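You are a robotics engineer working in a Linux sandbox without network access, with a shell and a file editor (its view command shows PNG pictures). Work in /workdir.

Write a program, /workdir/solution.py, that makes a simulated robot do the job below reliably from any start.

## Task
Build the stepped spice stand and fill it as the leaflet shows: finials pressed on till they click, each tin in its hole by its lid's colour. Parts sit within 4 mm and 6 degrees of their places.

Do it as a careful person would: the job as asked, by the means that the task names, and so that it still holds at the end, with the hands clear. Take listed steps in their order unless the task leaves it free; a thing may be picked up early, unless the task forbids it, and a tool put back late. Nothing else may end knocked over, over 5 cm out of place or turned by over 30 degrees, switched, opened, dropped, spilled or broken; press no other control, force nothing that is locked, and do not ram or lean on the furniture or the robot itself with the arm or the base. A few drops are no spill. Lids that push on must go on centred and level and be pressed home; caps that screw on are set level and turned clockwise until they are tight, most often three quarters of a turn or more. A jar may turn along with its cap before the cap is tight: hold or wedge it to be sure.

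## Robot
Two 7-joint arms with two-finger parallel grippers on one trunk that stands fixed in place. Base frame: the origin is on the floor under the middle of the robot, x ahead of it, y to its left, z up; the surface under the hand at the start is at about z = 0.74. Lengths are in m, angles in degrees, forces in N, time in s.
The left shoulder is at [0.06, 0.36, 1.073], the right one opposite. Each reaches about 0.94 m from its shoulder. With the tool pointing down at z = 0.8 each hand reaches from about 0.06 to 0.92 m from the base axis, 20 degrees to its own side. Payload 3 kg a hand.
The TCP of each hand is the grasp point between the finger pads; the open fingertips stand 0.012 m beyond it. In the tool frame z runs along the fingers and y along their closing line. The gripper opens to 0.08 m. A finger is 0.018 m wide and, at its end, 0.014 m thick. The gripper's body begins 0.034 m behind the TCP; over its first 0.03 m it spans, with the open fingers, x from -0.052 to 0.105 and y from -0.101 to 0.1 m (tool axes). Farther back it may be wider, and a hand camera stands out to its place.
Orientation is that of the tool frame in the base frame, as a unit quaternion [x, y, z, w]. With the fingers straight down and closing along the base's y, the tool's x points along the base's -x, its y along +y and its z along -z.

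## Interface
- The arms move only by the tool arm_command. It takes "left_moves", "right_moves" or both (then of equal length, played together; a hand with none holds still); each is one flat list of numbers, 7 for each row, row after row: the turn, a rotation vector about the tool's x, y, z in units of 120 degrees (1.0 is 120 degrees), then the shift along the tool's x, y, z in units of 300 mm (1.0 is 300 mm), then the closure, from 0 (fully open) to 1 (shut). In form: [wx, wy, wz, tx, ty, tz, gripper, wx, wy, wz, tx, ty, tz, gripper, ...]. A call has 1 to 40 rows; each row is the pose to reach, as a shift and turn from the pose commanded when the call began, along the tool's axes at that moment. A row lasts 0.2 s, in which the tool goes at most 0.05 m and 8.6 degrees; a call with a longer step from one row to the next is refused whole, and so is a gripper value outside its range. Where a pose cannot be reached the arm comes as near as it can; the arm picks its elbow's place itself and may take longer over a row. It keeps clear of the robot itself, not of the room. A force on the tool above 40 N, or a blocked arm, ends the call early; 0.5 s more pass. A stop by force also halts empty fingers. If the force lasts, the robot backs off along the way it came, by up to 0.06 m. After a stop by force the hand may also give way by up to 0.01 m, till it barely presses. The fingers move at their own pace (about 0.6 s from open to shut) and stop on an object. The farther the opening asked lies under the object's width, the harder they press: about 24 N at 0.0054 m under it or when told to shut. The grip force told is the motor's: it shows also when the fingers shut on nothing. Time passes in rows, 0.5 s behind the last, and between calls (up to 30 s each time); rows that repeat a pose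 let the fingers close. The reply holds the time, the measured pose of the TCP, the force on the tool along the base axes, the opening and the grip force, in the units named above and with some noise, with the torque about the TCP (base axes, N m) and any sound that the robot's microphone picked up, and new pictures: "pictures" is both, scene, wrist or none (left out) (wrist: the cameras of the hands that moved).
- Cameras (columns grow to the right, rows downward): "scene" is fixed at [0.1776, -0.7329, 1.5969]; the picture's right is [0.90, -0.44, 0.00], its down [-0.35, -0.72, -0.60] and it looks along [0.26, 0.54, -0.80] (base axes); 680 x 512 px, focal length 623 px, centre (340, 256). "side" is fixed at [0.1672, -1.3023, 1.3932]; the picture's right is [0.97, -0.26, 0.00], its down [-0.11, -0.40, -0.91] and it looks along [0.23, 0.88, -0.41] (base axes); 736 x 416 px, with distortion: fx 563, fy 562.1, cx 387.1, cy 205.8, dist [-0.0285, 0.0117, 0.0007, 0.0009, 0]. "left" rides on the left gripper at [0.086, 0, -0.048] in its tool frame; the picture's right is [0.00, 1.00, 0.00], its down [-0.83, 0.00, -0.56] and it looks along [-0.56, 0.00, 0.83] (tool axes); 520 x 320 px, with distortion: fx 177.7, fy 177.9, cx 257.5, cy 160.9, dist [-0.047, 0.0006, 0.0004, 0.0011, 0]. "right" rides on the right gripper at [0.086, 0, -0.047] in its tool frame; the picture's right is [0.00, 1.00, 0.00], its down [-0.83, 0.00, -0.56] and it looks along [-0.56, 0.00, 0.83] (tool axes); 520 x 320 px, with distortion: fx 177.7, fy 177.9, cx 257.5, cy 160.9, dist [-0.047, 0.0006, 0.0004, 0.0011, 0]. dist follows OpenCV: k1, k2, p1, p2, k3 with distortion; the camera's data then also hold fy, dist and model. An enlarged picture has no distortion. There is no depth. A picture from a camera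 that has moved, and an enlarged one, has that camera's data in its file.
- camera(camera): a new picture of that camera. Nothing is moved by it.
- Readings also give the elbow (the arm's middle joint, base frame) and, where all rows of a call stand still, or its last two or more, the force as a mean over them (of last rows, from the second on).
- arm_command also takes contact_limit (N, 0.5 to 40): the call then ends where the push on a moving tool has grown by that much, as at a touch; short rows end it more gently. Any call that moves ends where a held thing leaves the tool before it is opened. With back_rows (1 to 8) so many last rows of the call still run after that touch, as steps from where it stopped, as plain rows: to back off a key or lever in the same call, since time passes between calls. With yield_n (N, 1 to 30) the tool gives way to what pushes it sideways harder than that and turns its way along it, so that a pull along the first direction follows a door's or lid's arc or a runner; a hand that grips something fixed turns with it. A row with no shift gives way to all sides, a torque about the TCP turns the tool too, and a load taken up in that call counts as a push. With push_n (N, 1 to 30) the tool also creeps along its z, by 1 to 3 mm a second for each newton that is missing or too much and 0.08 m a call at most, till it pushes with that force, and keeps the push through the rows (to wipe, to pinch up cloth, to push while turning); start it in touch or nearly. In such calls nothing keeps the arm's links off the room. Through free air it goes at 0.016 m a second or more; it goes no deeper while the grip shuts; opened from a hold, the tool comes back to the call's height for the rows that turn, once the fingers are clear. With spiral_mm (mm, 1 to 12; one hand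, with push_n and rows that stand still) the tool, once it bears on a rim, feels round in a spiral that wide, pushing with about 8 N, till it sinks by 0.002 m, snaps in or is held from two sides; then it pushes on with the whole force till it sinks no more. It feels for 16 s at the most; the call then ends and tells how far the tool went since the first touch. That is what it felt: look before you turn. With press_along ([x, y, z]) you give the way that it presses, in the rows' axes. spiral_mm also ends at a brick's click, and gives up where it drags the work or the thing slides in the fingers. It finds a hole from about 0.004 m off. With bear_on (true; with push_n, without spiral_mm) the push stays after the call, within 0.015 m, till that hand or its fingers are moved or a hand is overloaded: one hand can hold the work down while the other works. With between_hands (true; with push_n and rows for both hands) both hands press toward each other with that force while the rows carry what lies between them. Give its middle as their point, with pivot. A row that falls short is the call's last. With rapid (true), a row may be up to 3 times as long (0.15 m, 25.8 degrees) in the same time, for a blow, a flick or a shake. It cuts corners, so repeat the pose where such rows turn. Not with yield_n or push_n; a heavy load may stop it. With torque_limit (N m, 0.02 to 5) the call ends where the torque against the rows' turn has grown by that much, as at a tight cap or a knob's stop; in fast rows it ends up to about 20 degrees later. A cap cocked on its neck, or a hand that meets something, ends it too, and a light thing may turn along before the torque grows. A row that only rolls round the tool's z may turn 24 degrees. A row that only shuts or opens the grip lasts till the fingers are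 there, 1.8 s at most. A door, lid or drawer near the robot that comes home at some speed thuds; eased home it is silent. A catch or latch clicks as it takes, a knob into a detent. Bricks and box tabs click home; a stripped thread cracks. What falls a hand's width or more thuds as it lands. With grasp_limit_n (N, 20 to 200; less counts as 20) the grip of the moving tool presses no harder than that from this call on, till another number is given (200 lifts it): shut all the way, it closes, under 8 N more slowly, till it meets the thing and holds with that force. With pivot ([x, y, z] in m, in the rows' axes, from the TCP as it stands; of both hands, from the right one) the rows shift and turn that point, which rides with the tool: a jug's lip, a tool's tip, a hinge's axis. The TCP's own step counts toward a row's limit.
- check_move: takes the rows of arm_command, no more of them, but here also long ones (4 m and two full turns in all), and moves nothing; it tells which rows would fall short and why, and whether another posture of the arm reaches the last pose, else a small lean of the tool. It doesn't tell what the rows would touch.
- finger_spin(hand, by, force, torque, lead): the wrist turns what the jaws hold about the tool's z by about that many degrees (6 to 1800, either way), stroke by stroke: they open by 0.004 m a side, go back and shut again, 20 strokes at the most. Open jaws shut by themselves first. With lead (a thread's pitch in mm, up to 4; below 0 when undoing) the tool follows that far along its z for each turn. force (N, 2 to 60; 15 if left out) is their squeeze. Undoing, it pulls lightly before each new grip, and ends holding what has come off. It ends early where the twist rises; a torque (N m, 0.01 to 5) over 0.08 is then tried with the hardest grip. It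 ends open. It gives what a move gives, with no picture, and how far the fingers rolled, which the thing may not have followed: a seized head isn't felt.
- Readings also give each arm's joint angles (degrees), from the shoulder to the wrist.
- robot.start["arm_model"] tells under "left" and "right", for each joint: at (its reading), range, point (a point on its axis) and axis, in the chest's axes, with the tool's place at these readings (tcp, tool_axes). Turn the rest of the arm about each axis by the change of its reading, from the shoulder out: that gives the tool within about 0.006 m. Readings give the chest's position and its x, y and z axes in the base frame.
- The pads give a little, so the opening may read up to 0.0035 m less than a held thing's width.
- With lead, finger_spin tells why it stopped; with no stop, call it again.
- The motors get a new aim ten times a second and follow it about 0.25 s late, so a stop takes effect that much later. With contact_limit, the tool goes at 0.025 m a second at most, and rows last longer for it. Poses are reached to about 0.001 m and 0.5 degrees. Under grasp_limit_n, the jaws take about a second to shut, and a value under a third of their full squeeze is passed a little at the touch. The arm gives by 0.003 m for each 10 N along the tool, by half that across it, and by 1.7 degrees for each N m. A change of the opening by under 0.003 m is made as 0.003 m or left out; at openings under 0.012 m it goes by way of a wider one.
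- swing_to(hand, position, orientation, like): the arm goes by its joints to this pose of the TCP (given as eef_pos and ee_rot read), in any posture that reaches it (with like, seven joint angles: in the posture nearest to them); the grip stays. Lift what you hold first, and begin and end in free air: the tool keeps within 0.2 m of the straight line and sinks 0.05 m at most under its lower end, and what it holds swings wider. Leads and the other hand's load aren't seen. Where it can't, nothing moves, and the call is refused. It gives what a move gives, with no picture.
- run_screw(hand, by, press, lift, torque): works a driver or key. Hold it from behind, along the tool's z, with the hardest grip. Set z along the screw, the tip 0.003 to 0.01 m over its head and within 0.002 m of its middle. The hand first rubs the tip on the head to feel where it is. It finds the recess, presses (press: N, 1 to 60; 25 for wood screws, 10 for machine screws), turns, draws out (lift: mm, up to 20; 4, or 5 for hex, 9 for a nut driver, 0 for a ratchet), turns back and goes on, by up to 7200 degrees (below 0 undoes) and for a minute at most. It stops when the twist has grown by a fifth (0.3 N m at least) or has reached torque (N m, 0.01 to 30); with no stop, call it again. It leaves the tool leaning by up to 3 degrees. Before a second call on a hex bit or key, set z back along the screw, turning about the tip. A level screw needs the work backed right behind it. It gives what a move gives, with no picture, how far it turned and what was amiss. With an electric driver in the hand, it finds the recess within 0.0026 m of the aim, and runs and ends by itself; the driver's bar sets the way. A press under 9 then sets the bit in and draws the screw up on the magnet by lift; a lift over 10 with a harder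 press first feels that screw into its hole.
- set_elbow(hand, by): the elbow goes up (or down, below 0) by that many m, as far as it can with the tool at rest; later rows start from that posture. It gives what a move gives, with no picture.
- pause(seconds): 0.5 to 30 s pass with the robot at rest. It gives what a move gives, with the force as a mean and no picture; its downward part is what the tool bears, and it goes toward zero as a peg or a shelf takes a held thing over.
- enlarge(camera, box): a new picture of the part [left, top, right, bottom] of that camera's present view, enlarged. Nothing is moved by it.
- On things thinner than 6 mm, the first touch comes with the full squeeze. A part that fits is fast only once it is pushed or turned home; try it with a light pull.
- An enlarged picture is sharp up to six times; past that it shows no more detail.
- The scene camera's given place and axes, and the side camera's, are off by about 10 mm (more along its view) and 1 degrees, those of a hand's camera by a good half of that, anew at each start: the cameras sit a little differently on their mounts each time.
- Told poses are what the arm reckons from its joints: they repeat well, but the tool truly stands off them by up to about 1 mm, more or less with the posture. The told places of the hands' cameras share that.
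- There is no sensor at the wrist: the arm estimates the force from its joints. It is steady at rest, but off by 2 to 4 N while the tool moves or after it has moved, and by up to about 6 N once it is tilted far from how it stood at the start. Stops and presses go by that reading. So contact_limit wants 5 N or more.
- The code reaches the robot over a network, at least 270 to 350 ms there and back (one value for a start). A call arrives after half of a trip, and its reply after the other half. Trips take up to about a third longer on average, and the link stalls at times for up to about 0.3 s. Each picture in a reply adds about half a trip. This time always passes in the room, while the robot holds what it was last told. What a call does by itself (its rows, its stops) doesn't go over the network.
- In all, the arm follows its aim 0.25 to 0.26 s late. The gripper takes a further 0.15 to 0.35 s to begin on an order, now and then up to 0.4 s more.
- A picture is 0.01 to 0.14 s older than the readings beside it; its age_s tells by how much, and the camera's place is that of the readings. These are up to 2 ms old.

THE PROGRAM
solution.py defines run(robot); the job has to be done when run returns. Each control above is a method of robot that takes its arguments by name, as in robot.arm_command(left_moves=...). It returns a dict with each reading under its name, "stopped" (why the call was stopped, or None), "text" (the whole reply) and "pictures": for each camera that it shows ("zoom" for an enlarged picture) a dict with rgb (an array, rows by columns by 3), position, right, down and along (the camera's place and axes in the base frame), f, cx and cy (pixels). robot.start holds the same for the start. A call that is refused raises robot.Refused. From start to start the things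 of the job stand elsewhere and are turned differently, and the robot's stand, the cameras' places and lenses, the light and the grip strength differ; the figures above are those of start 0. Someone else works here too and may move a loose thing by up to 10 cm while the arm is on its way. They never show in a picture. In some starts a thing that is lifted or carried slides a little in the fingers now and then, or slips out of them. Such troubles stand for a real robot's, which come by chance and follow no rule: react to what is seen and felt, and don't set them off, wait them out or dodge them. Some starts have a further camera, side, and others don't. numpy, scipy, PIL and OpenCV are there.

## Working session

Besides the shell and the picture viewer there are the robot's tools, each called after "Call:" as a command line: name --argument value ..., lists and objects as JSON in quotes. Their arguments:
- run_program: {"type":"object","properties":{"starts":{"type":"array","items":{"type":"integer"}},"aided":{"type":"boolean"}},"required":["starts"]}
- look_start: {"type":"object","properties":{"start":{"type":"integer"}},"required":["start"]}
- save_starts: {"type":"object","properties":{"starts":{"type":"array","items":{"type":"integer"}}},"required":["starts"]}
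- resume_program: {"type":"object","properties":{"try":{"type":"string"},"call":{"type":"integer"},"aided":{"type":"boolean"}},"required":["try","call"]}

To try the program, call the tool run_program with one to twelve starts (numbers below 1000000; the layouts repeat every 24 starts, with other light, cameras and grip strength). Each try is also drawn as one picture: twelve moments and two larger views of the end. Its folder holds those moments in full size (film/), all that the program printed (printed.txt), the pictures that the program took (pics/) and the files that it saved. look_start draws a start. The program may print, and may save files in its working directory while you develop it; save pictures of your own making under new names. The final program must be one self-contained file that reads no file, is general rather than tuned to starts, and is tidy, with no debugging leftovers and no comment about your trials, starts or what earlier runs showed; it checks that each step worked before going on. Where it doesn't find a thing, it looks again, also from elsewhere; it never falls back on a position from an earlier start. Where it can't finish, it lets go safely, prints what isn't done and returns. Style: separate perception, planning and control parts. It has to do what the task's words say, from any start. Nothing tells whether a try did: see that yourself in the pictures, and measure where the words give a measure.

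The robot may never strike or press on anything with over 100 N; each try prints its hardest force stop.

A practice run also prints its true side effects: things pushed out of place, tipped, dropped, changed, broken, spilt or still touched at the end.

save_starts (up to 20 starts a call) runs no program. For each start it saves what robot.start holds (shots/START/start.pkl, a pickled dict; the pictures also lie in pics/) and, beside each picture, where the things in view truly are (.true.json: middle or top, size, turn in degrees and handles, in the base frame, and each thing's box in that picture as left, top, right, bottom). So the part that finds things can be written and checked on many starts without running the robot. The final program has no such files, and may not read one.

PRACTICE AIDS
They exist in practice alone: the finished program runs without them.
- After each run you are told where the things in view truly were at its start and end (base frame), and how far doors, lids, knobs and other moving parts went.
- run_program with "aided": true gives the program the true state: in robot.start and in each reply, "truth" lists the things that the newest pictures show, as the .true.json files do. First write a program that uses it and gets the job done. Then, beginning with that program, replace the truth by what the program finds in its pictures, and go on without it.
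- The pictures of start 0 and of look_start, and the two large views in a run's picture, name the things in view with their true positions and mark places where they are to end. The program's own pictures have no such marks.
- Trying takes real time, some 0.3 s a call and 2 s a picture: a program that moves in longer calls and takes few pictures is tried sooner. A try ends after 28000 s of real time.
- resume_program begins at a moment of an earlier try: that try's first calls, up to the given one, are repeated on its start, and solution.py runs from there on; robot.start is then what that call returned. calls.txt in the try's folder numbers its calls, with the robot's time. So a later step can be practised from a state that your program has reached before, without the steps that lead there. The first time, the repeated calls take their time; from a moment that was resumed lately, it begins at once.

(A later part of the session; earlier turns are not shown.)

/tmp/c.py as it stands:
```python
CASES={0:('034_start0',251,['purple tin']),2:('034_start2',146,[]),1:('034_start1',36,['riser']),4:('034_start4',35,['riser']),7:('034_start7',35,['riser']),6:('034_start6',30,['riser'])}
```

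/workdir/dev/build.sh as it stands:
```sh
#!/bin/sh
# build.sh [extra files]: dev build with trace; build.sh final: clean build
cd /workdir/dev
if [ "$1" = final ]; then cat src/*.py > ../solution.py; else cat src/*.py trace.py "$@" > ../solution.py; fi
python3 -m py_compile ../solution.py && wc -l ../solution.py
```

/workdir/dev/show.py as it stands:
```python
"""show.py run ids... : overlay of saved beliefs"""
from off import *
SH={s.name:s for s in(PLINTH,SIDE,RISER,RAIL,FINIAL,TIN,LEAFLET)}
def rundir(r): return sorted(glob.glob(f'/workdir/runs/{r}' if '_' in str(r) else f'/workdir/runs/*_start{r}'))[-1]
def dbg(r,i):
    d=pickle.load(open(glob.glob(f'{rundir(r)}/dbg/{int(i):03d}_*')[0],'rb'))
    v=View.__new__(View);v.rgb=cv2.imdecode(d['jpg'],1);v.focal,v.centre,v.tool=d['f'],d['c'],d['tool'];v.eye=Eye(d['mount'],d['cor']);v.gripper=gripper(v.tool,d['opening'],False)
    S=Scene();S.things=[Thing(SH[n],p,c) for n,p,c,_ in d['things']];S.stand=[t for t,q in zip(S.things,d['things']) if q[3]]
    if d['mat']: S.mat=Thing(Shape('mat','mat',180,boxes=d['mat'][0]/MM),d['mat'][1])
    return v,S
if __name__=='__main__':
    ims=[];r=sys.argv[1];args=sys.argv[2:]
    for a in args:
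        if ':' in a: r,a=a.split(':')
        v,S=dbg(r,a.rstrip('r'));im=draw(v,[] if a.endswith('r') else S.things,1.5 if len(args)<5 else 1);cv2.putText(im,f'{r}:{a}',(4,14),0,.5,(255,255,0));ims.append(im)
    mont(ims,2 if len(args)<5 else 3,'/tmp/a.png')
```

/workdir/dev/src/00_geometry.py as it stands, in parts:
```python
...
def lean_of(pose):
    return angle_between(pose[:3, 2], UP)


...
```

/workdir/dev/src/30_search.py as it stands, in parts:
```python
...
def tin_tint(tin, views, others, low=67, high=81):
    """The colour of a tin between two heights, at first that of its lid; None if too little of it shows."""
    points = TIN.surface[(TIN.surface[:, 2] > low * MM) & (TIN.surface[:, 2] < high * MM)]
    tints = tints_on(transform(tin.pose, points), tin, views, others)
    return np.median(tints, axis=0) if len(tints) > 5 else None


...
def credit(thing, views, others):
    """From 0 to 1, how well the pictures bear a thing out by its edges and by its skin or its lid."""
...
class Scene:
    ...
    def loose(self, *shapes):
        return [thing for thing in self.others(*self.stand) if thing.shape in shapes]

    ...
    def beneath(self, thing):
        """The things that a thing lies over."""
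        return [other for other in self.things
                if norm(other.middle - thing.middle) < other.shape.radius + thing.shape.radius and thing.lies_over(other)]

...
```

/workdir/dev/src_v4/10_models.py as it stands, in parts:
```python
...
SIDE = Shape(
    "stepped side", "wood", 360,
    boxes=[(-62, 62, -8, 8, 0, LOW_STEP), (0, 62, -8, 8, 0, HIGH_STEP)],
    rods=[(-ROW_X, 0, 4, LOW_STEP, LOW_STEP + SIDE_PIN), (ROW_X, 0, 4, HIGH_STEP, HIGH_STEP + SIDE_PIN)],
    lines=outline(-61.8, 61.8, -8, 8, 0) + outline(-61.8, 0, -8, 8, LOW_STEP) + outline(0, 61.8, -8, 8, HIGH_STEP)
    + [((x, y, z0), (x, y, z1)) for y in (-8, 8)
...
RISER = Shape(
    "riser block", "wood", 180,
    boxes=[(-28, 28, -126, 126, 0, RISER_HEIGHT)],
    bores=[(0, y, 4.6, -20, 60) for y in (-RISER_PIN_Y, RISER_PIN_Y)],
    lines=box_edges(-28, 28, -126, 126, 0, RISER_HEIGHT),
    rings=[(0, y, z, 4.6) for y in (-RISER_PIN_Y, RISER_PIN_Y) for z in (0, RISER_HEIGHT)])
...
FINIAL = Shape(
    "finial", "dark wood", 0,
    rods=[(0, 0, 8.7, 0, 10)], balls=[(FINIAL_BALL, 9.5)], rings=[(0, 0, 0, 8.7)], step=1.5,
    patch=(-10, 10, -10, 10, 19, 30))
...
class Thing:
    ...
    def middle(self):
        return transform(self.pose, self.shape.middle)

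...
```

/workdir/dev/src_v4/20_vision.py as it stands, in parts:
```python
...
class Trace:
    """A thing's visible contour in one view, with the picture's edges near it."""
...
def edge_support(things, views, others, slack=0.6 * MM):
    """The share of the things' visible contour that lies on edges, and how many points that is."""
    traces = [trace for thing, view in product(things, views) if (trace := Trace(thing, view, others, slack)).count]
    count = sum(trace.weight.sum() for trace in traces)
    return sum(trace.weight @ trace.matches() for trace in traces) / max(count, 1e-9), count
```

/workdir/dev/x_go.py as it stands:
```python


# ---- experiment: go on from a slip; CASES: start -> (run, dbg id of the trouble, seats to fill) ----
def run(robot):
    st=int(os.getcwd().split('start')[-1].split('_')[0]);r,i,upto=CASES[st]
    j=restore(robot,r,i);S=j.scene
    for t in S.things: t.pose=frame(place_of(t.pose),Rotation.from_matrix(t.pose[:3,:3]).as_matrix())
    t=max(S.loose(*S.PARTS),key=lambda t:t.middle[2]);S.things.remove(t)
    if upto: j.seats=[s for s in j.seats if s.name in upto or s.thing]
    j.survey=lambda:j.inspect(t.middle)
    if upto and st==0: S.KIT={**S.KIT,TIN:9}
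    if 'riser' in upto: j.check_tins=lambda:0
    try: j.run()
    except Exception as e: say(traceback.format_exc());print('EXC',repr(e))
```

Call:
resume_program --try "034_start7" --call 91

```text
start 7: the program ran to its end; ended at 343 s after 96 calls; force stops 0; side effects: none; picture: runs/038_start7/film.png
truly, at the start (base frame, m): rack plinth middle [0.421, -0.104, 0.769], turned -87.0 degrees; stepped side middle [0.423, -0.304, 0.799], turned -87.0 degrees; stepped side middle [0.426, -0.354, 0.799], turned -87.0 degrees; riser block middle [0.539, -0.481, 0.769], turned -31.0 degrees; holed rail middle [0.554, -0.096, 0.756], turned -87.0 degrees; holed rail middle [0.64, -0.091, 0.756], turned -87.0 degrees; basil tin middle [0.596, 0.092, 0.792], turned 178.0 degrees; caraway tin middle [0.428, 0.2, 0.792], turned -12.0 degrees; chilli tin middle [0.488, 0.181, 0.792], turned -68.0 degrees; fennel tin middle [0.65, 0.104, 0.792], turned -80.0 degrees; juniper tin middle [0.32, 0.273, 0.758], turned -177.0 degrees; mace tin middle [0.492, 0.114, 0.792], turned -68.0 degrees; mustard tin middle [0.654, 0.175, 0.792], turned 148.0 degrees; nigella tin middle [0.356, 0.106, 0.792], turned -85.0 degrees; sesame tin middle [0.554, 0.214, 0.792], turned 168.0 degrees; sumac tin middle [0.424, 0.11, 0.792], turned -102.0 degrees
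truly, at the end (base frame, m): rack plinth middle [0.422, -0.104, 0.769], turned -87.0 degrees; stepped side middle [0.414, 0.032, 0.807], turned -87.0 degrees; stepped side middle [0.429, -0.241, 0.807], turned -87.0 degrees; riser block middle [0.453, -0.103, 0.789], turned 93.0 degrees; holed rail middle [0.554, -0.096, 0.756], turned -87.0 degrees; holed rail middle [0.64, -0.091, 0.756], turned -87.0 degrees; basil tin middle [0.596, 0.092, 0.792], turned 178.0 degrees; caraway tin middle [0.428, 0.2, 0.792], turned -12.0 degrees; chilli tin middle [0.488, 0.181, 0.792], turned -68.0 degrees; fennel tin middle [0.65, 0.104, 0.792], turned -80.0 degrees; juniper tin middle [0.32, 0.273, 0.758], turned -177.0 degrees; mace tin middle [0.492, 0.114, 0.792], turned -68.0 degrees; mustard tin middle [0.654, 0.175, 0.792], turned 148.0 degrees; nigella tin middle [0.356, 0.106, 0.792], turned -85.0 degrees; sesame tin middle [0.554, 0.214, 0.792], turned 168.0 degrees; sumac tin middle [0.424, 0.11, 0.792], turned -102.0 degrees
the stand is built and filled
```

Call:
resume_program --try "034_start2" --call 487

```text
start 2: the program ran to its end; ended at 1105 s after 83 calls; force stops 0; side effects: none; picture: runs/039_start2/film.png
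truly, at the start (base frame, m): rack plinth middle [0.361, -0.088, 0.769], turned -87.0 degrees; stepped side middle [0.36, -0.288, 0.799], turned -87.0 degrees; stepped side middle [0.363, -0.338, 0.799], turned -87.0 degrees; riser block middle [0.399, -0.49, 0.767], turned 155.0 degrees; holed rail middle [0.494, -0.082, 0.756], turned -87.0 degrees; holed rail middle [0.58, -0.078, 0.756], turned -87.0 degrees; basil tin middle [0.501, 0.119, 0.792], turned -143.0 degrees; caraway tin middle [0.342, 0.292, 0.758], turned -179.0 degrees; chilli tin middle [0.432, 0.195, 0.792], turned -68.0 degrees; fennel tin middle [0.58, 0.108, 0.792], turned -153.0 degrees; juniper tin middle [0.268, 0.209, 0.792], turned 87.0 degrees; mace tin middle [0.435, 0.129, 0.792], turned -68.0 degrees; mustard tin middle [0.561, 0.232, 0.792], turned 1.0 degrees; nigella tin middle [0.299, 0.122, 0.792], turned -85.0 degrees; sesame tin middle [0.499, 0.199, 0.792], turned -68.0 degrees; sumac tin middle [0.358, 0.134, 0.792], turned -98.0 degrees
truly, at the end (base frame, m): rack plinth middle [0.361, -0.087, 0.769], turned -87.0 degrees; stepped side middle [0.356, 0.05, 0.807], turned -87.0 degrees; stepped side middle [0.368, -0.224, 0.807], turned -88.0 degrees; riser block middle [0.392, -0.086, 0.789], turned -88.0 degrees; holed rail middle [0.393, -0.085, 0.841], turned 93.0 degrees; holed rail middle [0.33, -0.088, 0.806], turned -87.0 degrees; basil tin middle [0.388, 0.016, 0.847], turned 84.0 degrees; caraway tin middle [0.39, -0.034, 0.847], turned -81.0 degrees; chilli tin middle [0.393, -0.085, 0.847], turned -129.0 degrees; fennel tin middle [0.395, -0.136, 0.847], turned 178.0 degrees; juniper tin middle [0.397, -0.186, 0.847], turned 30.0 degrees; mace tin middle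 [0.326, 0.014, 0.812], turned -156.0 degrees; mustard tin middle [0.329, -0.037, 0.812], turned -72.0 degrees; nigella tin middle [0.331, -0.088, 0.812], turned 179.0 degrees; sesame tin middle [0.333, -0.138, 0.812], turned -142.0 degrees; sumac tin middle [0.334, -0.189, 0.812], turned -126.0 degrees
the stand is built and filled
```

Call:
resume_program --try "034_start0" --call 645

```text
start 0: the program ran to its end; ended at 1270 s after 30 calls; force stops 0; side effects: none; picture: runs/040_start0/film.png
truly, at the start (base frame, m): rack plinth middle [0.407, -0.065, 0.769], turned -92.0 degrees; stepped side middle [0.392, -0.265, 0.799], turned -92.0 degrees; stepped side middle [0.391, -0.315, 0.799], turned -92.0 degrees; riser block middle [0.448, -0.472, 0.768], turned -71.0 degrees; holed rail middle [0.54, -0.069, 0.756], turned -92.0 degrees; holed rail middle [0.643, -0.068, 0.756], turned -99.0 degrees; basil tin middle [0.564, 0.144, 0.792], turned -107.0 degrees; caraway tin middle [0.43, 0.214, 0.792], turned -90.0 degrees; chilli tin middle [0.499, 0.225, 0.792], turned -1.0 degrees; fennel tin middle [0.663, 0.122, 0.792], turned -6.0 degrees; juniper tin middle [0.362, 0.216, 0.792], turned -90.0 degrees; mace tin middle [0.496, 0.146, 0.792], turned -73.0 degrees; mustard tin middle [0.651, 0.238, 0.792], turned -158.0 degrees; nigella tin middle [0.33, 0.156, 0.792], turned -135.0 degrees; sesame tin middle [0.566, 0.211, 0.792], turned -73.0 degrees; sumac tin middle [0.388, 0.147, 0.792], turned 82.0 degrees
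truly, at the end (base frame, m): rack plinth middle [0.408, -0.065, 0.769], turned -92.0 degrees; stepped side middle [0.412, 0.072, 0.807], turned -92.0 degrees; stepped side middle [0.403, -0.202, 0.807], turned -92.0 degrees; riser block middle [0.439, -0.065, 0.789], turned -92.0 degrees; holed rail middle [0.377, -0.064, 0.806], turned 88.0 degrees; holed rail middle [0.439, -0.066, 0.841], turned -92.0 degrees; basil tin middle [0.442, 0.036, 0.847], turned -138.0 degrees; caraway tin middle [0.074, 0.201, 0.064], turned 92.0 degrees; chilli tin middle [0.439, -0.065, 0.847], turned -33.0 degrees; fennel tin middle [0.437, -0.117, 0.847], turned -99.0 degrees; juniper tin middle [0.436, -0.167, 0.847], turned -120.0 degrees; mace tin middle [0.381, 0.037, 0.812], turned -18.0 degrees; mustard tin middle [0.379, -0.014, 0.812], turned -160.0 degrees; nigella tin middle [0.378, -0.065, 0.812], turned 148.0 degrees; sesame tin middle [0.376, -0.116, 0.812], turned -134.0 degrees; sumac tin middle [0.375, -0.165, 0.812], turned 8.0 degrees
the stand is built and filled
```

```bash
cd /workdir/dev; ./build.sh
```

```text
2010 ../solution.py
```

Call:
run_program --starts '[56,57,58,59,60,61,62,63,64,65,66,67]'

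```text
start 56: the program ran to its end; ended at 784 s after 366 calls; force stops 0; side effects: none; picture: runs/041_start56/film.png
truly, at the start (base frame, m): rack plinth middle [0.426, -0.09, 0.769], turned -88.0 degrees; stepped side middle [0.422, -0.291, 0.799], turned -88.0 degrees; stepped side middle [0.423, -0.34, 0.799], turned -88.0 degrees; riser block middle [0.506, -0.495, 0.767], turned -24.0 degrees; holed rail middle [0.559, -0.086, 0.756], turned -88.0 degrees; holed rail middle [0.645, -0.084, 0.756], turned -88.0 degrees; basil tin middle [0.57, 0.127, 0.792], turned -103.0 degrees; caraway tin middle [0.433, 0.19, 0.792], turned -86.0 degrees; chilli tin middle [0.489, 0.213, 0.792], turned -33.0 degrees; fennel tin middle [0.638, 0.129, 0.792], turned -103.0 degrees; juniper tin middle [0.35, 0.222, 0.792], turned -159.0 degrees; mace tin middle [0.502, 0.125, 0.792], turned -69.0 degrees; mustard tin middle [0.636, 0.196, 0.792], turned -103.0 degrees; nigella tin middle [0.367, 0.121, 0.792], turned -86.0 degrees; sesame tin middle [0.579, 0.214, 0.792], turned -82.0 degrees; sumac tin middle [0.434, 0.123, 0.792], turned -103.0 degrees
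truly, at the end (base frame, m): rack plinth middle [0.425, -0.09, 0.769], turned -88.0 degrees; stepped side middle [0.42, 0.047, 0.807], turned -88.0 degrees; stepped side middle [0.43, -0.227, 0.807], turned -88.0 degrees; riser block middle [0.456, -0.088, 0.789], turned 92.0 degrees; holed rail middle [0.456, -0.089, 0.841], turned 92.0 degrees; holed rail middle [0.395, -0.091, 0.806], turned -88.0 degrees; basil tin middle [0.452, 0.014, 0.847], turned -72.0 degrees; caraway tin middle [0.453, -0.037, 0.847], turned -70.0 degrees; chilli tin middle [0.456, -0.088, 0.847], turned -43.0 degrees; fennel tin middle [0.457, -0.14, 0.847], turned -116.0 degrees; juniper tin middle [0.46, -0.19, 0.847], turned 173.0 degrees; mace tin middle [0.391, 0.011, 0.812], turned -155.0 degrees; mustard tin middle [0.393, -0.04, 0.812], turned -86.0 degrees; nigella tin middle [0.394, -0.09, 0.812], turned -129.0 degrees; sesame tin middle [0.396, -0.142, 0.812], turned -65.0 degrees; sumac tin middle [0.398, -0.192, 0.812], turned -162.0 degrees
left side: the stepped side slipped out of the fingers
the stand is built and filled
seated 19 t 783.7 cpu 144

start 57: the program ran to its end; ended at 662 s after 333 calls; force stops 0; side effects: none; picture: runs/041_start57/film.png
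truly, at the start (base frame, m): rack plinth middle [0.433, -0.044, 0.769], turned -91.0 degrees; stepped side middle [0.42, -0.244, 0.799], turned -91.0 degrees; stepped side middle [0.419, -0.294, 0.799], turned -91.0 degrees; riser block middle [0.433, -0.451, 0.764], turned 180.0 degrees; holed rail middle [0.566, -0.046, 0.756], turned -91.0 degrees; holed rail middle [0.652, -0.048, 0.756], turned -91.0 degrees; basil tin middle [0.588, 0.166, 0.792], turned -106.0 degrees; caraway tin middle [0.453, 0.236, 0.792], turned -89.0 degrees; chilli tin middle [0.521, 0.234, 0.792], turned -72.0 degrees; fennel tin middle [0.656, 0.165, 0.792], turned -106.0 degrees; juniper tin middle [0.368, 0.253, 0.792], turned -6.0 degrees; mace tin middle [0.52, 0.167, 0.792], turned -72.0 degrees; mustard tin middle [0.683, 0.232, 0.792], turned 153.0 degrees; nigella tin middle [0.384, 0.17, 0.792], turned -89.0 degrees; sesame tin middle [0.589, 0.233, 0.792], turned -72.0 degrees; sumac tin middle [0.452, 0.169, 0.792], turned -106.0 degrees
truly, at the end (base frame, m): rack plinth middle [0.433, -0.044, 0.769], turned -91.0 degrees; stepped side middle [0.435, 0.093, 0.807], turned -91.0 degrees; stepped side middle [0.43, -0.182, 0.807], turned -91.0 degrees; riser block middle [0.464, -0.045, 0.789], turned -91.0 degrees; holed rail middle [0.402, -0.044, 0.806], turned 89.0 degrees; holed rail middle [0.464, -0.045, 0.841], turned -91.0 degrees; basil tin middle [0.464, 0.057, 0.847], turned -63.0 degrees; caraway tin middle [0.464, 0.006, 0.847], turned -135.0 degrees; chilli tin middle [0.463, -0.045, 0.847], turned -118.0 degrees; fennel tin middle [0.464, -0.096, 0.847], turned -137.0 degrees; juniper tin middle [0.462, -0.147, 0.847], turned -37.0 degrees; mace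 tin middle [0.404, 0.058, 0.812], turned -13.0 degrees; mustard tin middle [0.403, 0.007, 0.812], turned 168.0 degrees; nigella tin middle [0.404, -0.044, 0.812], turned -150.0 degrees; sesame tin middle [0.402, -0.095, 0.812], turned -148.0 degrees; sumac tin middle [0.401, -0.146, 0.812], turned -167.0 degrees
the stand is built and filled
seated 19 t 661.6 cpu 140

start 58: the simulator could not run this start; take another

start 59: the program ran to its end; ended at 818 s after 390 calls; force stops 0; side effects: none; picture: runs/041_start59/film.png
truly, at the start (base frame, m): rack plinth middle [0.371, -0.063, 0.769], turned -92.0 degrees; stepped side middle [0.352, -0.262, 0.799], turned -92.0 degrees; stepped side middle [0.35, -0.312, 0.799], turned -92.0 degrees; riser block middle [0.458, -0.44, 0.769], turned -178.0 degrees; holed rail middle [0.504, -0.069, 0.756], turned -92.0 degrees; holed rail middle [0.59, -0.073, 0.756], turned -92.0 degrees; basil tin middle [0.531, 0.143, 0.792], turned -107.0 degrees; caraway tin middle [0.398, 0.216, 0.792], turned -90.0 degrees; chilli tin middle [0.466, 0.213, 0.792], turned -73.0 degrees; fennel tin middle [0.599, 0.14, 0.792], turned -107.0 degrees; juniper tin middle [0.301, 0.247, 0.792], turned -120.0 degrees; mace tin middle [0.463, 0.146, 0.792], turned -73.0 degrees; mustard tin middle [0.61, 0.226, 0.792], turned 31.0 degrees; nigella tin middle [0.311, 0.138, 0.792], turned -112.0 degrees; sesame tin middle [0.544, 0.304, 0.758], turned -3.0 degrees; sumac tin middle [0.395, 0.149, 0.792], turned -107.0 degrees
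truly, at the end (base frame, m): rack plinth middle [0.371, -0.063, 0.769], turned -92.0 degrees; stepped side middle [0.378, 0.074, 0.807], turned -93.0 degrees; stepped side middle [0.366, -0.199, 0.807], turned -93.0 degrees; riser block middle [0.403, -0.064, 0.789], turned -92.0 degrees; holed rail middle [0.34, -0.061, 0.806], turned -92.0 degrees; holed rail middle [0.403, -0.064, 0.841], turned -93.0 degrees; basil tin middle [0.409, 0.038, 0.847], turned -125.0 degrees; caraway tin middle [0.405, -0.013, 0.847], turned -123.0 degrees; chilli tin middle [0.403, -0.063, 0.847], turned -91.0 degrees; fennel tin middle [0.401, -0.114, 0.847], turned -110.0 degrees; juniper tin middle [0.399, -0.165, 0.847], turned -153.0 degrees; mace tin middle [0.345, 0.041, 0.812], turned -167.0 degrees; mustard tin middle [0.342, -0.009, 0.812], turned 61.0 degrees; nigella tin middle [0.341, -0.06, 0.812], turned -160.0 degrees; sesame tin middle [0.337, -0.111, 0.812], turned 69.0 degrees; sumac tin middle [0.335, -0.163, 0.812], turned -144.0 degrees
yellow tin: the yellow tin slipped out of the fingers
purple tin: the purple tin slipped out of the fingers
the stand is built and filled
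seated 19 t 817.5 cpu 154

start 60: the program ran to its end; ended at 259 s after 87 calls; force stops 0; side effects: none; picture: runs/041_start60/film.png
truly, at the start (base frame, m): rack plinth middle [0.413, -0.142, 0.769], turned -92.0 degrees; stepped side middle [0.397, -0.342, 0.799], turned -92.0 degrees; stepped side middle [0.395, -0.392, 0.799], turned -92.0 degrees; riser block middle [0.478, -0.474, 0.769], turned -2.0 degrees; holed rail middle [0.546, -0.146, 0.756], turned -92.0 degrees; holed rail middle [0.632, -0.149, 0.756], turned -92.0 degrees; basil tin middle [0.57, 0.066, 0.792], turned -107.0 degrees; caraway tin middle [0.436, 0.137, 0.792], turned -90.0 degrees; chilli tin middle [0.504, 0.135, 0.792], turned -73.0 degrees; fennel tin middle [0.623, 0.033, 0.792], turned 1.0 degrees; juniper tin middle [0.377, 0.194, 0.78], turned -158.0 degrees; mace tin middle [0.504, 0.049, 0.792], turned 96.0 degrees; mustard tin middle [0.649, 0.14, 0.792], turned -179.0 degrees; nigella tin middle [0.366, 0.072, 0.792], turned -90.0 degrees; sesame tin middle [0.572, 0.133, 0.792], turned -73.0 degrees; sumac tin middle [0.434, 0.07, 0.792], turned -107.0 degrees
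truly, at the end (base frame, m): rack plinth middle [0.413, -0.142, 0.769], turned -92.0 degrees; stepped side middle [0.397, -0.342, 0.799], turned -92.0 degrees; stepped side middle [0.395, -0.392, 0.799], turned -92.0 degrees; riser block middle [0.478, -0.474, 0.769], turned -2.0 degrees; holed rail middle [0.546, -0.146, 0.756], turned -92.0 degrees; holed rail middle [0.632, -0.149, 0.756], turned -92.0 degrees; basil tin middle [0.57, 0.066, 0.792], turned -107.0 degrees; caraway tin middle [0.436, 0.137, 0.792], turned -90.0 degrees; chilli tin middle [0.504, 0.135, 0.792], turned -73.0 degrees; fennel tin middle [0.623, 0.033, 0.792], turned 1.0 degrees; juniper tin middle [0.377, 0.194, 0.78], turned -158.0 degrees; mace tin middle [0.504, 0.049, 0.792], turned 96.0 degrees; mustard tin middle [0.649, 0.14, 0.792], turned -179.0 degrees; nigella tin middle [0.366, 0.072, 0.792], turned -90.0 degrees; sesame tin middle [0.572, 0.133, 0.792], turned -73.0 degrees; sumac tin middle [0.434, 0.07, 0.792], turned -107.0 degrees
left side: no way to take the finial
left side: no way to take the finial
left side: no way to take the finial
left side: no way to take the finial
left side: no way to take the finial
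left side: no way to take the finial
left side: no way to take the finial
left side: no way to take the finial
not done: left side, right side, riser, front rail, back rail, front left finial, front right finial, back left finial, back right finial, green tin, brown tin, red tin, teal tin, blue tin, orange tin, yellow tin, black tin, white tin, purple tin
seated 0 t 258.4 cpu 176

start 61: the program ran to its end; ended at 721 s after 355 calls; force stops 0; side effects: none; picture: runs/041_start61/film.png
truly, at the start (base frame, m): rack plinth middle [0.416, -0.116, 0.769], turned -90.0 degrees; stepped side middle [0.405, -0.316, 0.799], turned -90.0 degrees; stepped side middle [0.405, -0.366, 0.799], turned -90.0 degrees; riser block middle [0.582, -0.499, 0.769], turned -17.0 degrees; holed rail middle [0.549, -0.117, 0.756], turned -90.0 degrees; holed rail middle [0.635, -0.118, 0.756], turned -90.0 degrees; basil tin middle [0.569, 0.096, 0.792], turned -105.0 degrees; caraway tin middle [0.436, 0.194, 0.792], turned -69.0 degrees; chilli tin middle [0.506, 0.218, 0.78], turned -18.0 degrees; fennel tin middle [0.637, 0.095, 0.792], turned -105.0 degrees; juniper tin middle [0.325, 0.272, 0.758], turned 0.0 degrees; mace tin middle [0.501, 0.096, 0.792], turned -71.0 degrees; mustard tin middle [0.645, 0.191, 0.792], turned -120.0 degrees; nigella tin middle [0.365, 0.097, 0.792], turned -88.0 degrees; sesame tin middle [0.569, 0.163, 0.792], turned -71.0 degrees; sumac tin middle [0.433, 0.097, 0.792], turned -105.0 degrees
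truly, at the end (base frame, m): rack plinth middle [0.416, -0.116, 0.769], turned -90.0 degrees; stepped side middle [0.417, 0.02, 0.807], turned -90.0 degrees; stepped side middle [0.415, -0.254, 0.807], turned -90.0 degrees; riser block middle [0.447, -0.116, 0.789], turned 89.0 degrees; holed rail middle [0.447, -0.118, 0.841], turned 90.0 degrees; holed rail middle [0.386, -0.116, 0.806], turned -90.0 degrees; basil tin middle [0.448, -0.016, 0.847], turned -151.0 degrees; caraway tin middle [0.447, -0.067, 0.847], turned -99.0 degrees; chilli tin middle [0.446, -0.119, 0.847], turned -49.0 degrees; fennel tin middle [0.446, -0.17, 0.847], turned -136.0 degrees; juniper tin middle [0.447, -0.22, 0.847], turned -147.0 degrees; mace tin middle [0.387, -0.014, 0.812], turned -12.0 degrees; mustard tin middle [0.387, -0.065, 0.812], turned -105.0 degrees; nigella tin middle [0.387, -0.117, 0.812], turned -134.0 degrees; sesame tin middle [0.386, -0.168, 0.812], turned -132.0 degrees; sumac tin middle [0.386, -0.219, 0.812], turned -151.0 degrees
the stand is built and filled
seated 19 t 720.5 cpu 138

start 62: the program ran to its end; ended at 760 s after 365 calls; force stops 0; side effects: none; picture: runs/041_start62/film.png
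truly, at the start (base frame, m): rack plinth middle [0.535, -0.013, 0.769], turned -89.0 degrees; stepped side middle [0.528, -0.213, 0.799], turned -89.0 degrees; stepped side middle [0.529, -0.263, 0.799], turned -89.0 degrees; riser block middle [0.696, -0.399, 0.769], turned -45.0 degrees; holed rail middle [0.668, -0.011, 0.756], turned -89.0 degrees; holed rail middle [0.754, -0.009, 0.756], turned -89.0 degrees; basil tin middle [0.682, 0.202, 0.792], turned -104.0 degrees; caraway tin middle [0.545, 0.267, 0.792], turned -87.0 degrees; chilli tin middle [0.613, 0.268, 0.792], turned -70.0 degrees; fennel tin middle [0.745, 0.227, 0.792], turned -119.0 degrees; juniper tin middle [0.445, 0.359, 0.758], turned -179.0 degrees; mace tin middle [0.608, 0.189, 0.792], turned -64.0 degrees; mustard tin middle [0.76, 0.379, 0.758], turned -179.0 degrees; nigella tin middle [0.444, 0.178, 0.792], turned 85.0 degrees; sesame tin middle [0.694, 0.298, 0.792], turned 165.0 degrees; sumac tin middle [0.52, 0.188, 0.792], turned -118.0 degrees
truly, at the end (base frame, m): rack plinth middle [0.535, -0.013, 0.769], turned -89.0 degrees; stepped side middle [0.534, 0.124, 0.807], turned -89.0 degrees; stepped side middle [0.537, -0.151, 0.807], turned -89.0 degrees; riser block middle [0.566, -0.014, 0.789], turned 91.0 degrees; holed rail middle [0.505, -0.014, 0.806], turned 91.0 degrees; holed rail middle [0.567, -0.013, 0.841], turned -89.0 degrees; basil tin middle [0.566, 0.089, 0.847], turned -148.0 degrees; caraway tin middle [0.566, 0.038, 0.847], turned -117.0 degrees; chilli tin middle [0.567, -0.012, 0.847], turned -84.0 degrees; fennel tin middle [0.569, -0.064, 0.847], turned -148.0 degrees; juniper tin middle [0.569, -0.116, 0.847], turned -11.0 degrees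; mace tin middle [0.504, 0.088, 0.812], turned -18.0 degrees; mustard tin middle [0.504, 0.037, 0.812], turned 36.0 degrees; nigella tin middle [0.506, -0.014, 0.812], turned 26.0 degrees; sesame tin middle [0.507, -0.065, 0.812], turned 166.0 degrees; sumac tin middle [0.507, -0.116, 0.812], turned 167.0 degrees
the stand is built and filled
seated 19 t 760.1 cpu 145

start 63: the program ran to its end; ended at 778 s after 385 calls; force stops 0; side effects: none; picture: runs/041_start63/film.png
truly, at the start (base frame, m): rack plinth middle [0.488, -0.013, 0.769], turned -89.0 degrees; stepped side middle [0.483, -0.213, 0.799], turned -89.0 degrees; stepped side middle [0.484, -0.263, 0.799], turned -89.0 degrees; riser block middle [0.558, -0.382, 0.769], turned 161.0 degrees; holed rail middle [0.621, -0.01, 0.756], turned -89.0 degrees; holed rail middle [0.707, -0.008, 0.756], turned -89.0 degrees; basil tin middle [0.635, 0.203, 0.792], turned -104.0 degrees; caraway tin middle [0.497, 0.267, 0.792], turned -87.0 degrees; chilli tin middle [0.565, 0.269, 0.792], turned -70.0 degrees; fennel tin middle [0.703, 0.205, 0.792], turned -104.0 degrees; juniper tin middle [0.435, 0.288, 0.792], turned 113.0 degrees; mace tin middle [0.567, 0.202, 0.792], turned -70.0 degrees; mustard tin middle [0.696, 0.285, 0.792], turned 168.0 degrees; nigella tin middle [0.403, 0.224, 0.792], turned 29.0 degrees; sesame tin middle [0.626, 0.376, 0.758], turned 3.0 degrees; sumac tin middle [0.499, 0.2, 0.792], turned -104.0 degrees
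truly, at the end (base frame, m): rack plinth middle [0.488, -0.013, 0.769], turned -89.0 degrees; stepped side middle [0.484, 0.123, 0.807], turned -89.0 degrees; stepped side middle [0.491, -0.15, 0.807], turned -89.0 degrees; riser block middle [0.518, -0.013, 0.789], turned -89.0 degrees; holed rail middle [0.518, -0.012, 0.841], turned 91.0 degrees; holed rail middle [0.457, -0.014, 0.806], turned -89.0 degrees; basil tin middle [0.516, 0.089, 0.847], turned -133.0 degrees; caraway tin middle [0.517, 0.038, 0.847], turned -115.0 degrees; chilli tin middle [0.519, -0.012, 0.847], turned -98.0 degrees; fennel tin middle [0.52, -0.063, 0.847], turned -147.0 degrees; juniper tin middle [0.521, -0.114, 0.847], turned 37.0 degrees; mace tin middle [0.454, 0.088, 0.812], turned -23.0 degrees; mustard tin middle [0.456, 0.036, 0.812], turned 169.0 degrees; nigella tin middle [0.457, -0.014, 0.812], turned 46.0 degrees; sesame tin middle [0.459, -0.065, 0.812], turned -52.0 degrees; sumac tin middle [0.46, -0.117, 0.812], turned -73.0 degrees
back right finial: the finial isn't where it was
blue tin: the blue tin slipped out of the fingers
the stand is built and filled
seated 19 t 777.5 cpu 152

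start 64: the program ran to its end; ended at 774 s after 373 calls; force stops 0; side effects: none; picture: runs/041_start64/film.png
truly, at the start (base frame, m): rack plinth middle [0.488, -0.144, 0.769], turned -89.0 degrees; stepped side middle [0.481, -0.344, 0.799], turned -89.0 degrees; stepped side middle [0.482, -0.394, 0.799], turned -89.0 degrees; riser block middle [0.534, -0.545, 0.768], turned 141.0 degrees; holed rail middle [0.621, -0.142, 0.756], turned -89.0 degrees; holed rail middle [0.707, -0.14, 0.756], turned -89.0 degrees; basil tin middle [0.635, 0.072, 0.792], turned -104.0 degrees; caraway tin middle [0.458, 0.19, 0.78], turned -91.0 degrees; chilli tin middle [0.531, 0.163, 0.792], turned 1.0 degrees; fennel tin middle [0.725, 0.076, 0.792], turned 172.0 degrees; juniper tin middle [0.43, 0.135, 0.792], turned -87.0 degrees; mace tin middle [0.574, 0.065, 0.792], turned -125.0 degrees; mustard tin middle [0.735, 0.235, 0.758], turned -179.0 degrees; nigella tin middle [0.397, 0.072, 0.792], turned 176.0 degrees; sesame tin middle [0.634, 0.139, 0.792], turned -70.0 degrees; sumac tin middle [0.458, 0.07, 0.792], turned -104.0 degrees
truly, at the end (base frame, m): rack plinth middle [0.487, -0.144, 0.769], turned -89.0 degrees; stepped side middle [0.485, -0.008, 0.807], turned -89.0 degrees; stepped side middle [0.489, -0.281, 0.807], turned -89.0 degrees; riser block middle [0.518, -0.144, 0.789], turned -89.0 degrees; holed rail middle [0.518, -0.144, 0.841], turned 91.0 degrees; holed rail middle [0.456, -0.145, 0.806], turned -89.0 degrees; basil tin middle [0.516, -0.042, 0.847], turned -88.0 degrees; caraway tin middle [0.516, -0.094, 0.847], turned -45.0 degrees; chilli tin middle [0.517, -0.145, 0.847], turned -28.0 degrees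; fennel tin middle [0.519, -0.196, 0.847], turned 128.0 degrees; juniper tin middle [0.519, -0.245, 0.847], turned -116.0 degrees; mace tin middle [0.454, -0.044, 0.812], turned 146.0 degrees; mustard tin middle [0.455, -0.094, 0.812], turned -1.0 degrees; nigella tin middle [0.457, -0.145, 0.812], turned 103.0 degrees; sesame tin middle [0.457, -0.196, 0.812], turned -129.0 degrees; sumac tin middle [0.458, -0.246, 0.812], turned -145.0 degrees
teal tin: the teal tin doesn't sit in its place
the stand is built and filled
seated 19 t 774.3 cpu 150

start 65: the simulator could not run this start; take another

start 66: the simulator could not run this start; take another

start 67: the program ran to its end; ended at 728 s after 356 calls; force stops 0; side effects: none; picture: runs/041_start67/film.png
truly, at the start (base frame, m): rack plinth middle [0.458, -0.024, 0.769], turned -90.0 degrees; stepped side middle [0.448, -0.224, 0.799], turned -90.0 degrees; stepped side middle [0.448, -0.274, 0.799], turned -90.0 degrees; riser block middle [0.533, -0.354, 0.769], turned 0.0 degrees; holed rail middle [0.591, -0.024, 0.756], turned -90.0 degrees; holed rail middle [0.677, -0.024, 0.756], turned -90.0 degrees; basil tin middle [0.609, 0.189, 0.792], turned -105.0 degrees; caraway tin middle [0.473, 0.256, 0.792], turned -88.0 degrees; chilli tin middle [0.541, 0.256, 0.792], turned -71.0 degrees; fennel tin middle [0.692, 0.174, 0.792], turned 15.0 degrees; juniper tin middle [0.384, 0.272, 0.792], turned 31.0 degrees; mace tin middle [0.541, 0.189, 0.792], turned -71.0 degrees; mustard tin middle [0.699, 0.278, 0.792], turned 55.0 degrees; nigella tin middle [0.377, 0.184, 0.792], turned 16.0 degrees; sesame tin middle [0.635, 0.364, 0.758], turned 2.0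 degrees; sumac tin middle [0.473, 0.189, 0.792], turned -105.0 degrees
truly, at the end (base frame, m): rack plinth middle [0.457, -0.024, 0.769], turned -90.0 degrees; stepped side middle [0.457, 0.112, 0.807], turned -90.0 degrees; stepped side middle [0.457, -0.162, 0.807], turned -90.0 degrees; riser block middle [0.488, -0.024, 0.789], turned 90.0 degrees; holed rail middle [0.426, -0.025, 0.806], turned 90.0 degrees; holed rail middle [0.488, -0.025, 0.841], turned -90.0 degrees; basil tin middle [0.487, 0.077, 0.847], turned -136.0 degrees; caraway tin middle [0.49, 0.026, 0.847], turned -133.0 degrees; chilli tin middle [0.489, -0.026, 0.847], turned -101.0 degrees; fennel tin middle [0.488, -0.076, 0.847], turned -14.0 degrees; juniper tin middle [0.489, -0.127, 0.847], turned -14.0 degrees; mace tin middle [0.426, 0.077, 0.812], turned -41.0 degrees; mustard tin middle [0.426, 0.026, 0.812], turned 70.0 degrees; nigella tin middle [0.426, -0.025, 0.812], turned -44.0 degrees; sesame tin middle [0.426, -0.075, 0.812], turned 126.0 degrees; sumac tin middle [0.426, -0.127, 0.812], turned -180.0 degrees
the stand is built and filled
seated 19 t 728.0 cpu 156
```

```bash
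cd /workdir/dev; W=220 ./tr 041_start60 | head -8; W=220 ./tr 041_start64 | grep -B6 -A8 "doesn't sit"; W=220 ./tr 041_start63 | grep -B2 -A5 "isn't where"; python3 - <<'E'
from show import *
v,S=dbg('041_start60',22)
for t in S.things:
    if t.shape in(FINIAL,SIDE,RISER): print(t.name,t.middle,round(lean_of(t.pose)),[o.name for o in S.beneath(t)])
E
python3 show.py 041_start60 21 22r
```

```text
 65.5 c38 SURVEY {'finial': 1} [6.22 -1.24 -7.21 -0.01 0.09 0.47] [8.77 5.66 7.48 0.16 0.1 -0.71] cpu 99
 74.9 c44 INSPECT [0.46 0.16] gone [] new [('finial', [466.0, -8.0, 765.0], 85)] missing {} #20
 74.9 c44 TROUBLE bring no way to take the finial
 114.5 c50 INSPECT [0.47 -0.01] gone [] new [] missing {} #24
 114.5 c50 TROUBLE bring no way to take the finial
 146.1 c56 INSPECT [0.47 -0.01] gone ['finial'] new [('finial', [466.0, -9.0, 765.0], 85)] missing {} #28
 146.1 c56 TROUBLE bring no way to take the finial
 164.6 c62 INSPECT [0.47 -0.01] gone ['finial'] new [('finial', [470.0, -7.0, 768.0], 0)] missing {} #32
 454.2 c244 TAKE teal tin left 2.7 [0. 0. 59.] at [724.52 75.58 791.8] lean 0 -60 -104
 466.5 c248 TOOK teal tin moved [0.26 -0.15 -1.07 0.08 0.3 0.04] cr 0.73 [-0.45 -0.18 4.31] #83
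 471.3 c250 sight teal tin slid [0.44 -0.16 -0.89 -0.23 0.29 0.] stand [0.13 -0.74 -0.37 -0.06] goal [-0.05 -0.75 -0.34 -0.06] off [0.72 1.15 65.42 0.35 -0.31 -0.] cr 0.28 0.81 #84
 474.1 c252 sight teal tin slid [0.06 -0.01 -0. 0.01 0.04 -0.] stand [-0.15 -0.18 0.04 -0.02] goal [-0.3 0.08 0.06 -0.02] off [0.56 -0.21 43.91 0.14 0.1 0.] cr 0.22 0.86 #85
 481.5 c254 INSERTED teal tin [0.08 -0.52 0.63 0.18 0.15 0.]
 485.8 c257 SEATED teal tin False [0.33 -0.27 -0.03 0.62 0.23 -0.] 0.42 #86 cpu 121
 488.8 c258 TROUBLE bring the teal tin doesn't sit in its place
 502.5 c265 INSPECT [0.52 -0.2] gone [] new [] missing {} #88
 502.5 c267 TAKE blue tin right 1.8 [0. 0. 59.] at [429.38 134.54 791.32] lean 0 90 61
 516.5 c271 TOOK blue tin moved [-0.15 0.8 -0.23 -0.43 -0.03 0.04] cr 0.83 [-0.2 0.51 4.26] #91
 524.2 c274 sight blue tin slid [-0.39 -0.36 -0.63 -0.04 0.39 -0.] stand [-0.14 0.68 0.06 0.04] goal [-0.42 0.83 0.09 0.04] off [0.12 -0.72 64.92 -0.28 0.21 -0.] cr 0.83 0.8 #92
 527.2 c276 sight blue tin slid [0.09 -0.01 -0.08 -0.05 -0.08 0.] stand [0.09 0. 0.21 -0.02] goal [0.2 0.07 0.22 -0.02] off [-0.36 0.25 43.86 0.04 -0.18 -0.] cr 0.87 0.74 #93
 533.6 c277 INSERTED blue tin [-0.1 0.45 0.5 0.03 -0.17 -0.]
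 537.5 c280 SEATED blue tin True [-0.45 0.68 -0.18 -0.53 0.02 -0.] 0.86 #94 cpu 124
 537.5 c282 TAKE orange tin right 3.3 [0. 0. 77.] at [573.71 63.99 791.82] lean 0 90 1
 314.6 c177 SEATED back left finial True [-0.11 -0.28 0.29 0.07 0.07 -0.] 0.95 #65 cpu 116
 314.6 c179 TAKE finial right 1.8 [0. 0. 17.] at [705.92 -278.45 763.79] lean 0 45 61
 320.0 c181 TROUBLE take the finial isn't where it was
 328.7 c187 INSPECT [0.71 -0.28] gone [] new [('finial', [717.0, -334.0, 764.0], 0)] missing {} #67
 328.7 c189 TAKE finial right 2.6 [0. 0. 17.] at [717.08 -334.06 763.73] lean 0 45 61
 339.7 c193 TOOK finial moved [0.23 0.25 -0.42 0. -0.03 -0.] cr 0.93 #70
 343.6 c195 sight back right finial slid [-0.82 -0.59 -0.54 0.07 0.64 -0.] stand [0.04 0.18 -0.07 0.17] goal [0.16 -0.3 -0.03 0.17] off [-0.71 0.16 34.11 -0.7 0.21 0.] cr 0.92 0.8 #71
 346.5 c197 sight back right finial slid [0.08 -0.24 -0.02 0.16 -1.1 0.] stand [0.11 0.08 0.18 0.] goal [0.07 0.07 0.24 0.] off [-0.33 0.13 14.15 1.13 -0.54 -0.] cr 0.95 0.84 #72
stepped side [ 0.394 -0.393  0.799] 0 []
stepped side [ 0.397 -0.342  0.799] 0 []
riser block [ 0.476 -0.475  0.769] 0 []
finial [ 0.507 -0.35   0.763] 0 []
finial [ 0.5   -0.399  0.764] 0 []
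finial [ 0.654 -0.354  0.763] 0 []
finial [ 0.466 -0.008  0.765] 85 ['plinth']
```

View /tmp/a.png

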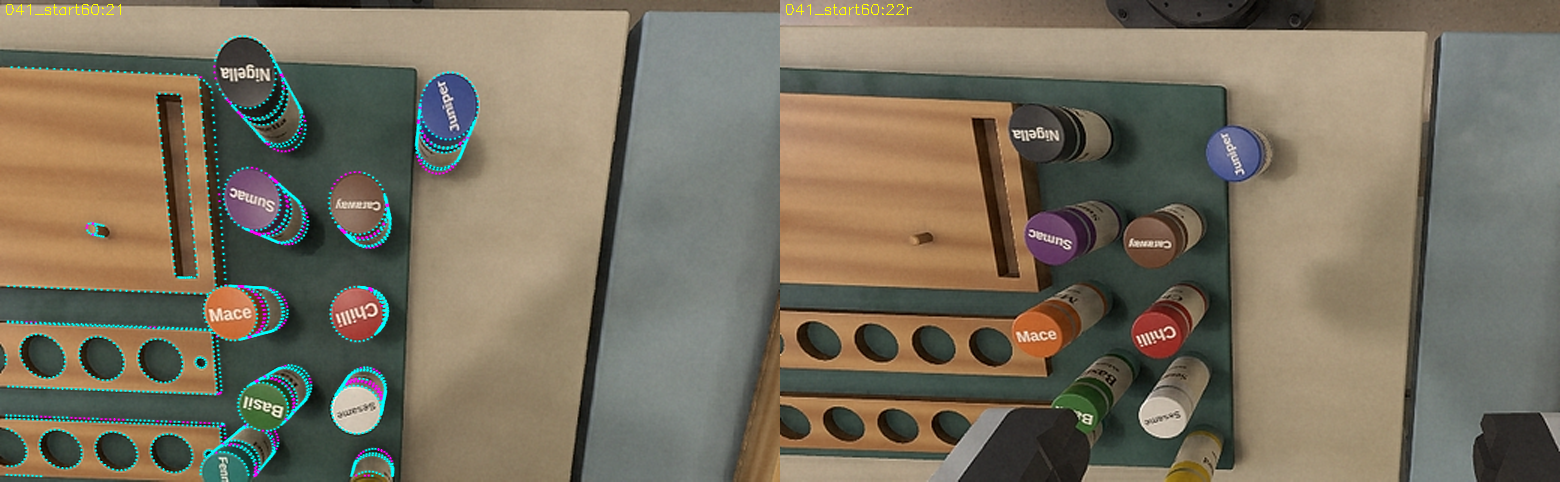

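```bash
cd /workdir/dev; python3 - <<'E'
from show import *
for i in (20,24,28,32):
    V=[dbg('041_start60',k)[0] for k in range(i,i+3)];S=dbg('041_start60',i)[1];t=[t for t in S.loose(FINIAL) if t.middle[1]>-.1][0]
    print(i,t.middle,credit(t,V,S.things),edge_support([t],V,S.things),[Trace(t,v,S.things,.0006).count for v in V])
for i in (84,85,86):
    v,S=dbg('041_start64',i);t=[t for t in S.things if t.colour=='teal'][0]
    print(edge_support([t],[v],S.things),tin_tint(t,[v],S.things),tin_tint(t,[v],S.things,20,52),tin_tint(t,[v],S.things,67,79))
E
python3 show.py 041_start60 7 8 9 041_start64:83 85 86
```

```text
20 [ 0.466 -0.008  0.765] 0.821704221131767 (np.float64(0.9497181470938275), np.float64(11.056369153984278)) [8, 8, 13]
24 [ 0.466 -0.007  0.764] 0.58030021781296 (np.float64(0.9875654790560728), np.float64(7.051281926552777)) [6, 6, 6]
28 [ 0.466 -0.009  0.765] 0.7436728969878569 (np.float64(0.9769843870019311), np.float64(9.134306425550527)) [8, 8, 8]
32 [ 0.47  -0.007  0.768] 0.8673205598169236 (np.float64(0.8673205598169236), np.float64(14.489026193090517)) [17, 1, 17]
(np.float64(0.7891087598608038), np.float64(172.0)) [ 0.032 -0.062  5.342] [ 0.232 -0.323  4.747] [-0.402 -0.226  4.181]
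(np.float64(0.7679514978508084), np.float64(158.0)) [ 0.02  -0.059  5.37 ] [ 0.235 -0.327  4.634] [-0.366 -0.215  4.185]
(np.float64(0.8424077533508433), np.float64(127.0)) [-0.184 -0.13   4.568] [ 0.28  -0.318  4.408] [-0.314 -0.264  4.003]
```

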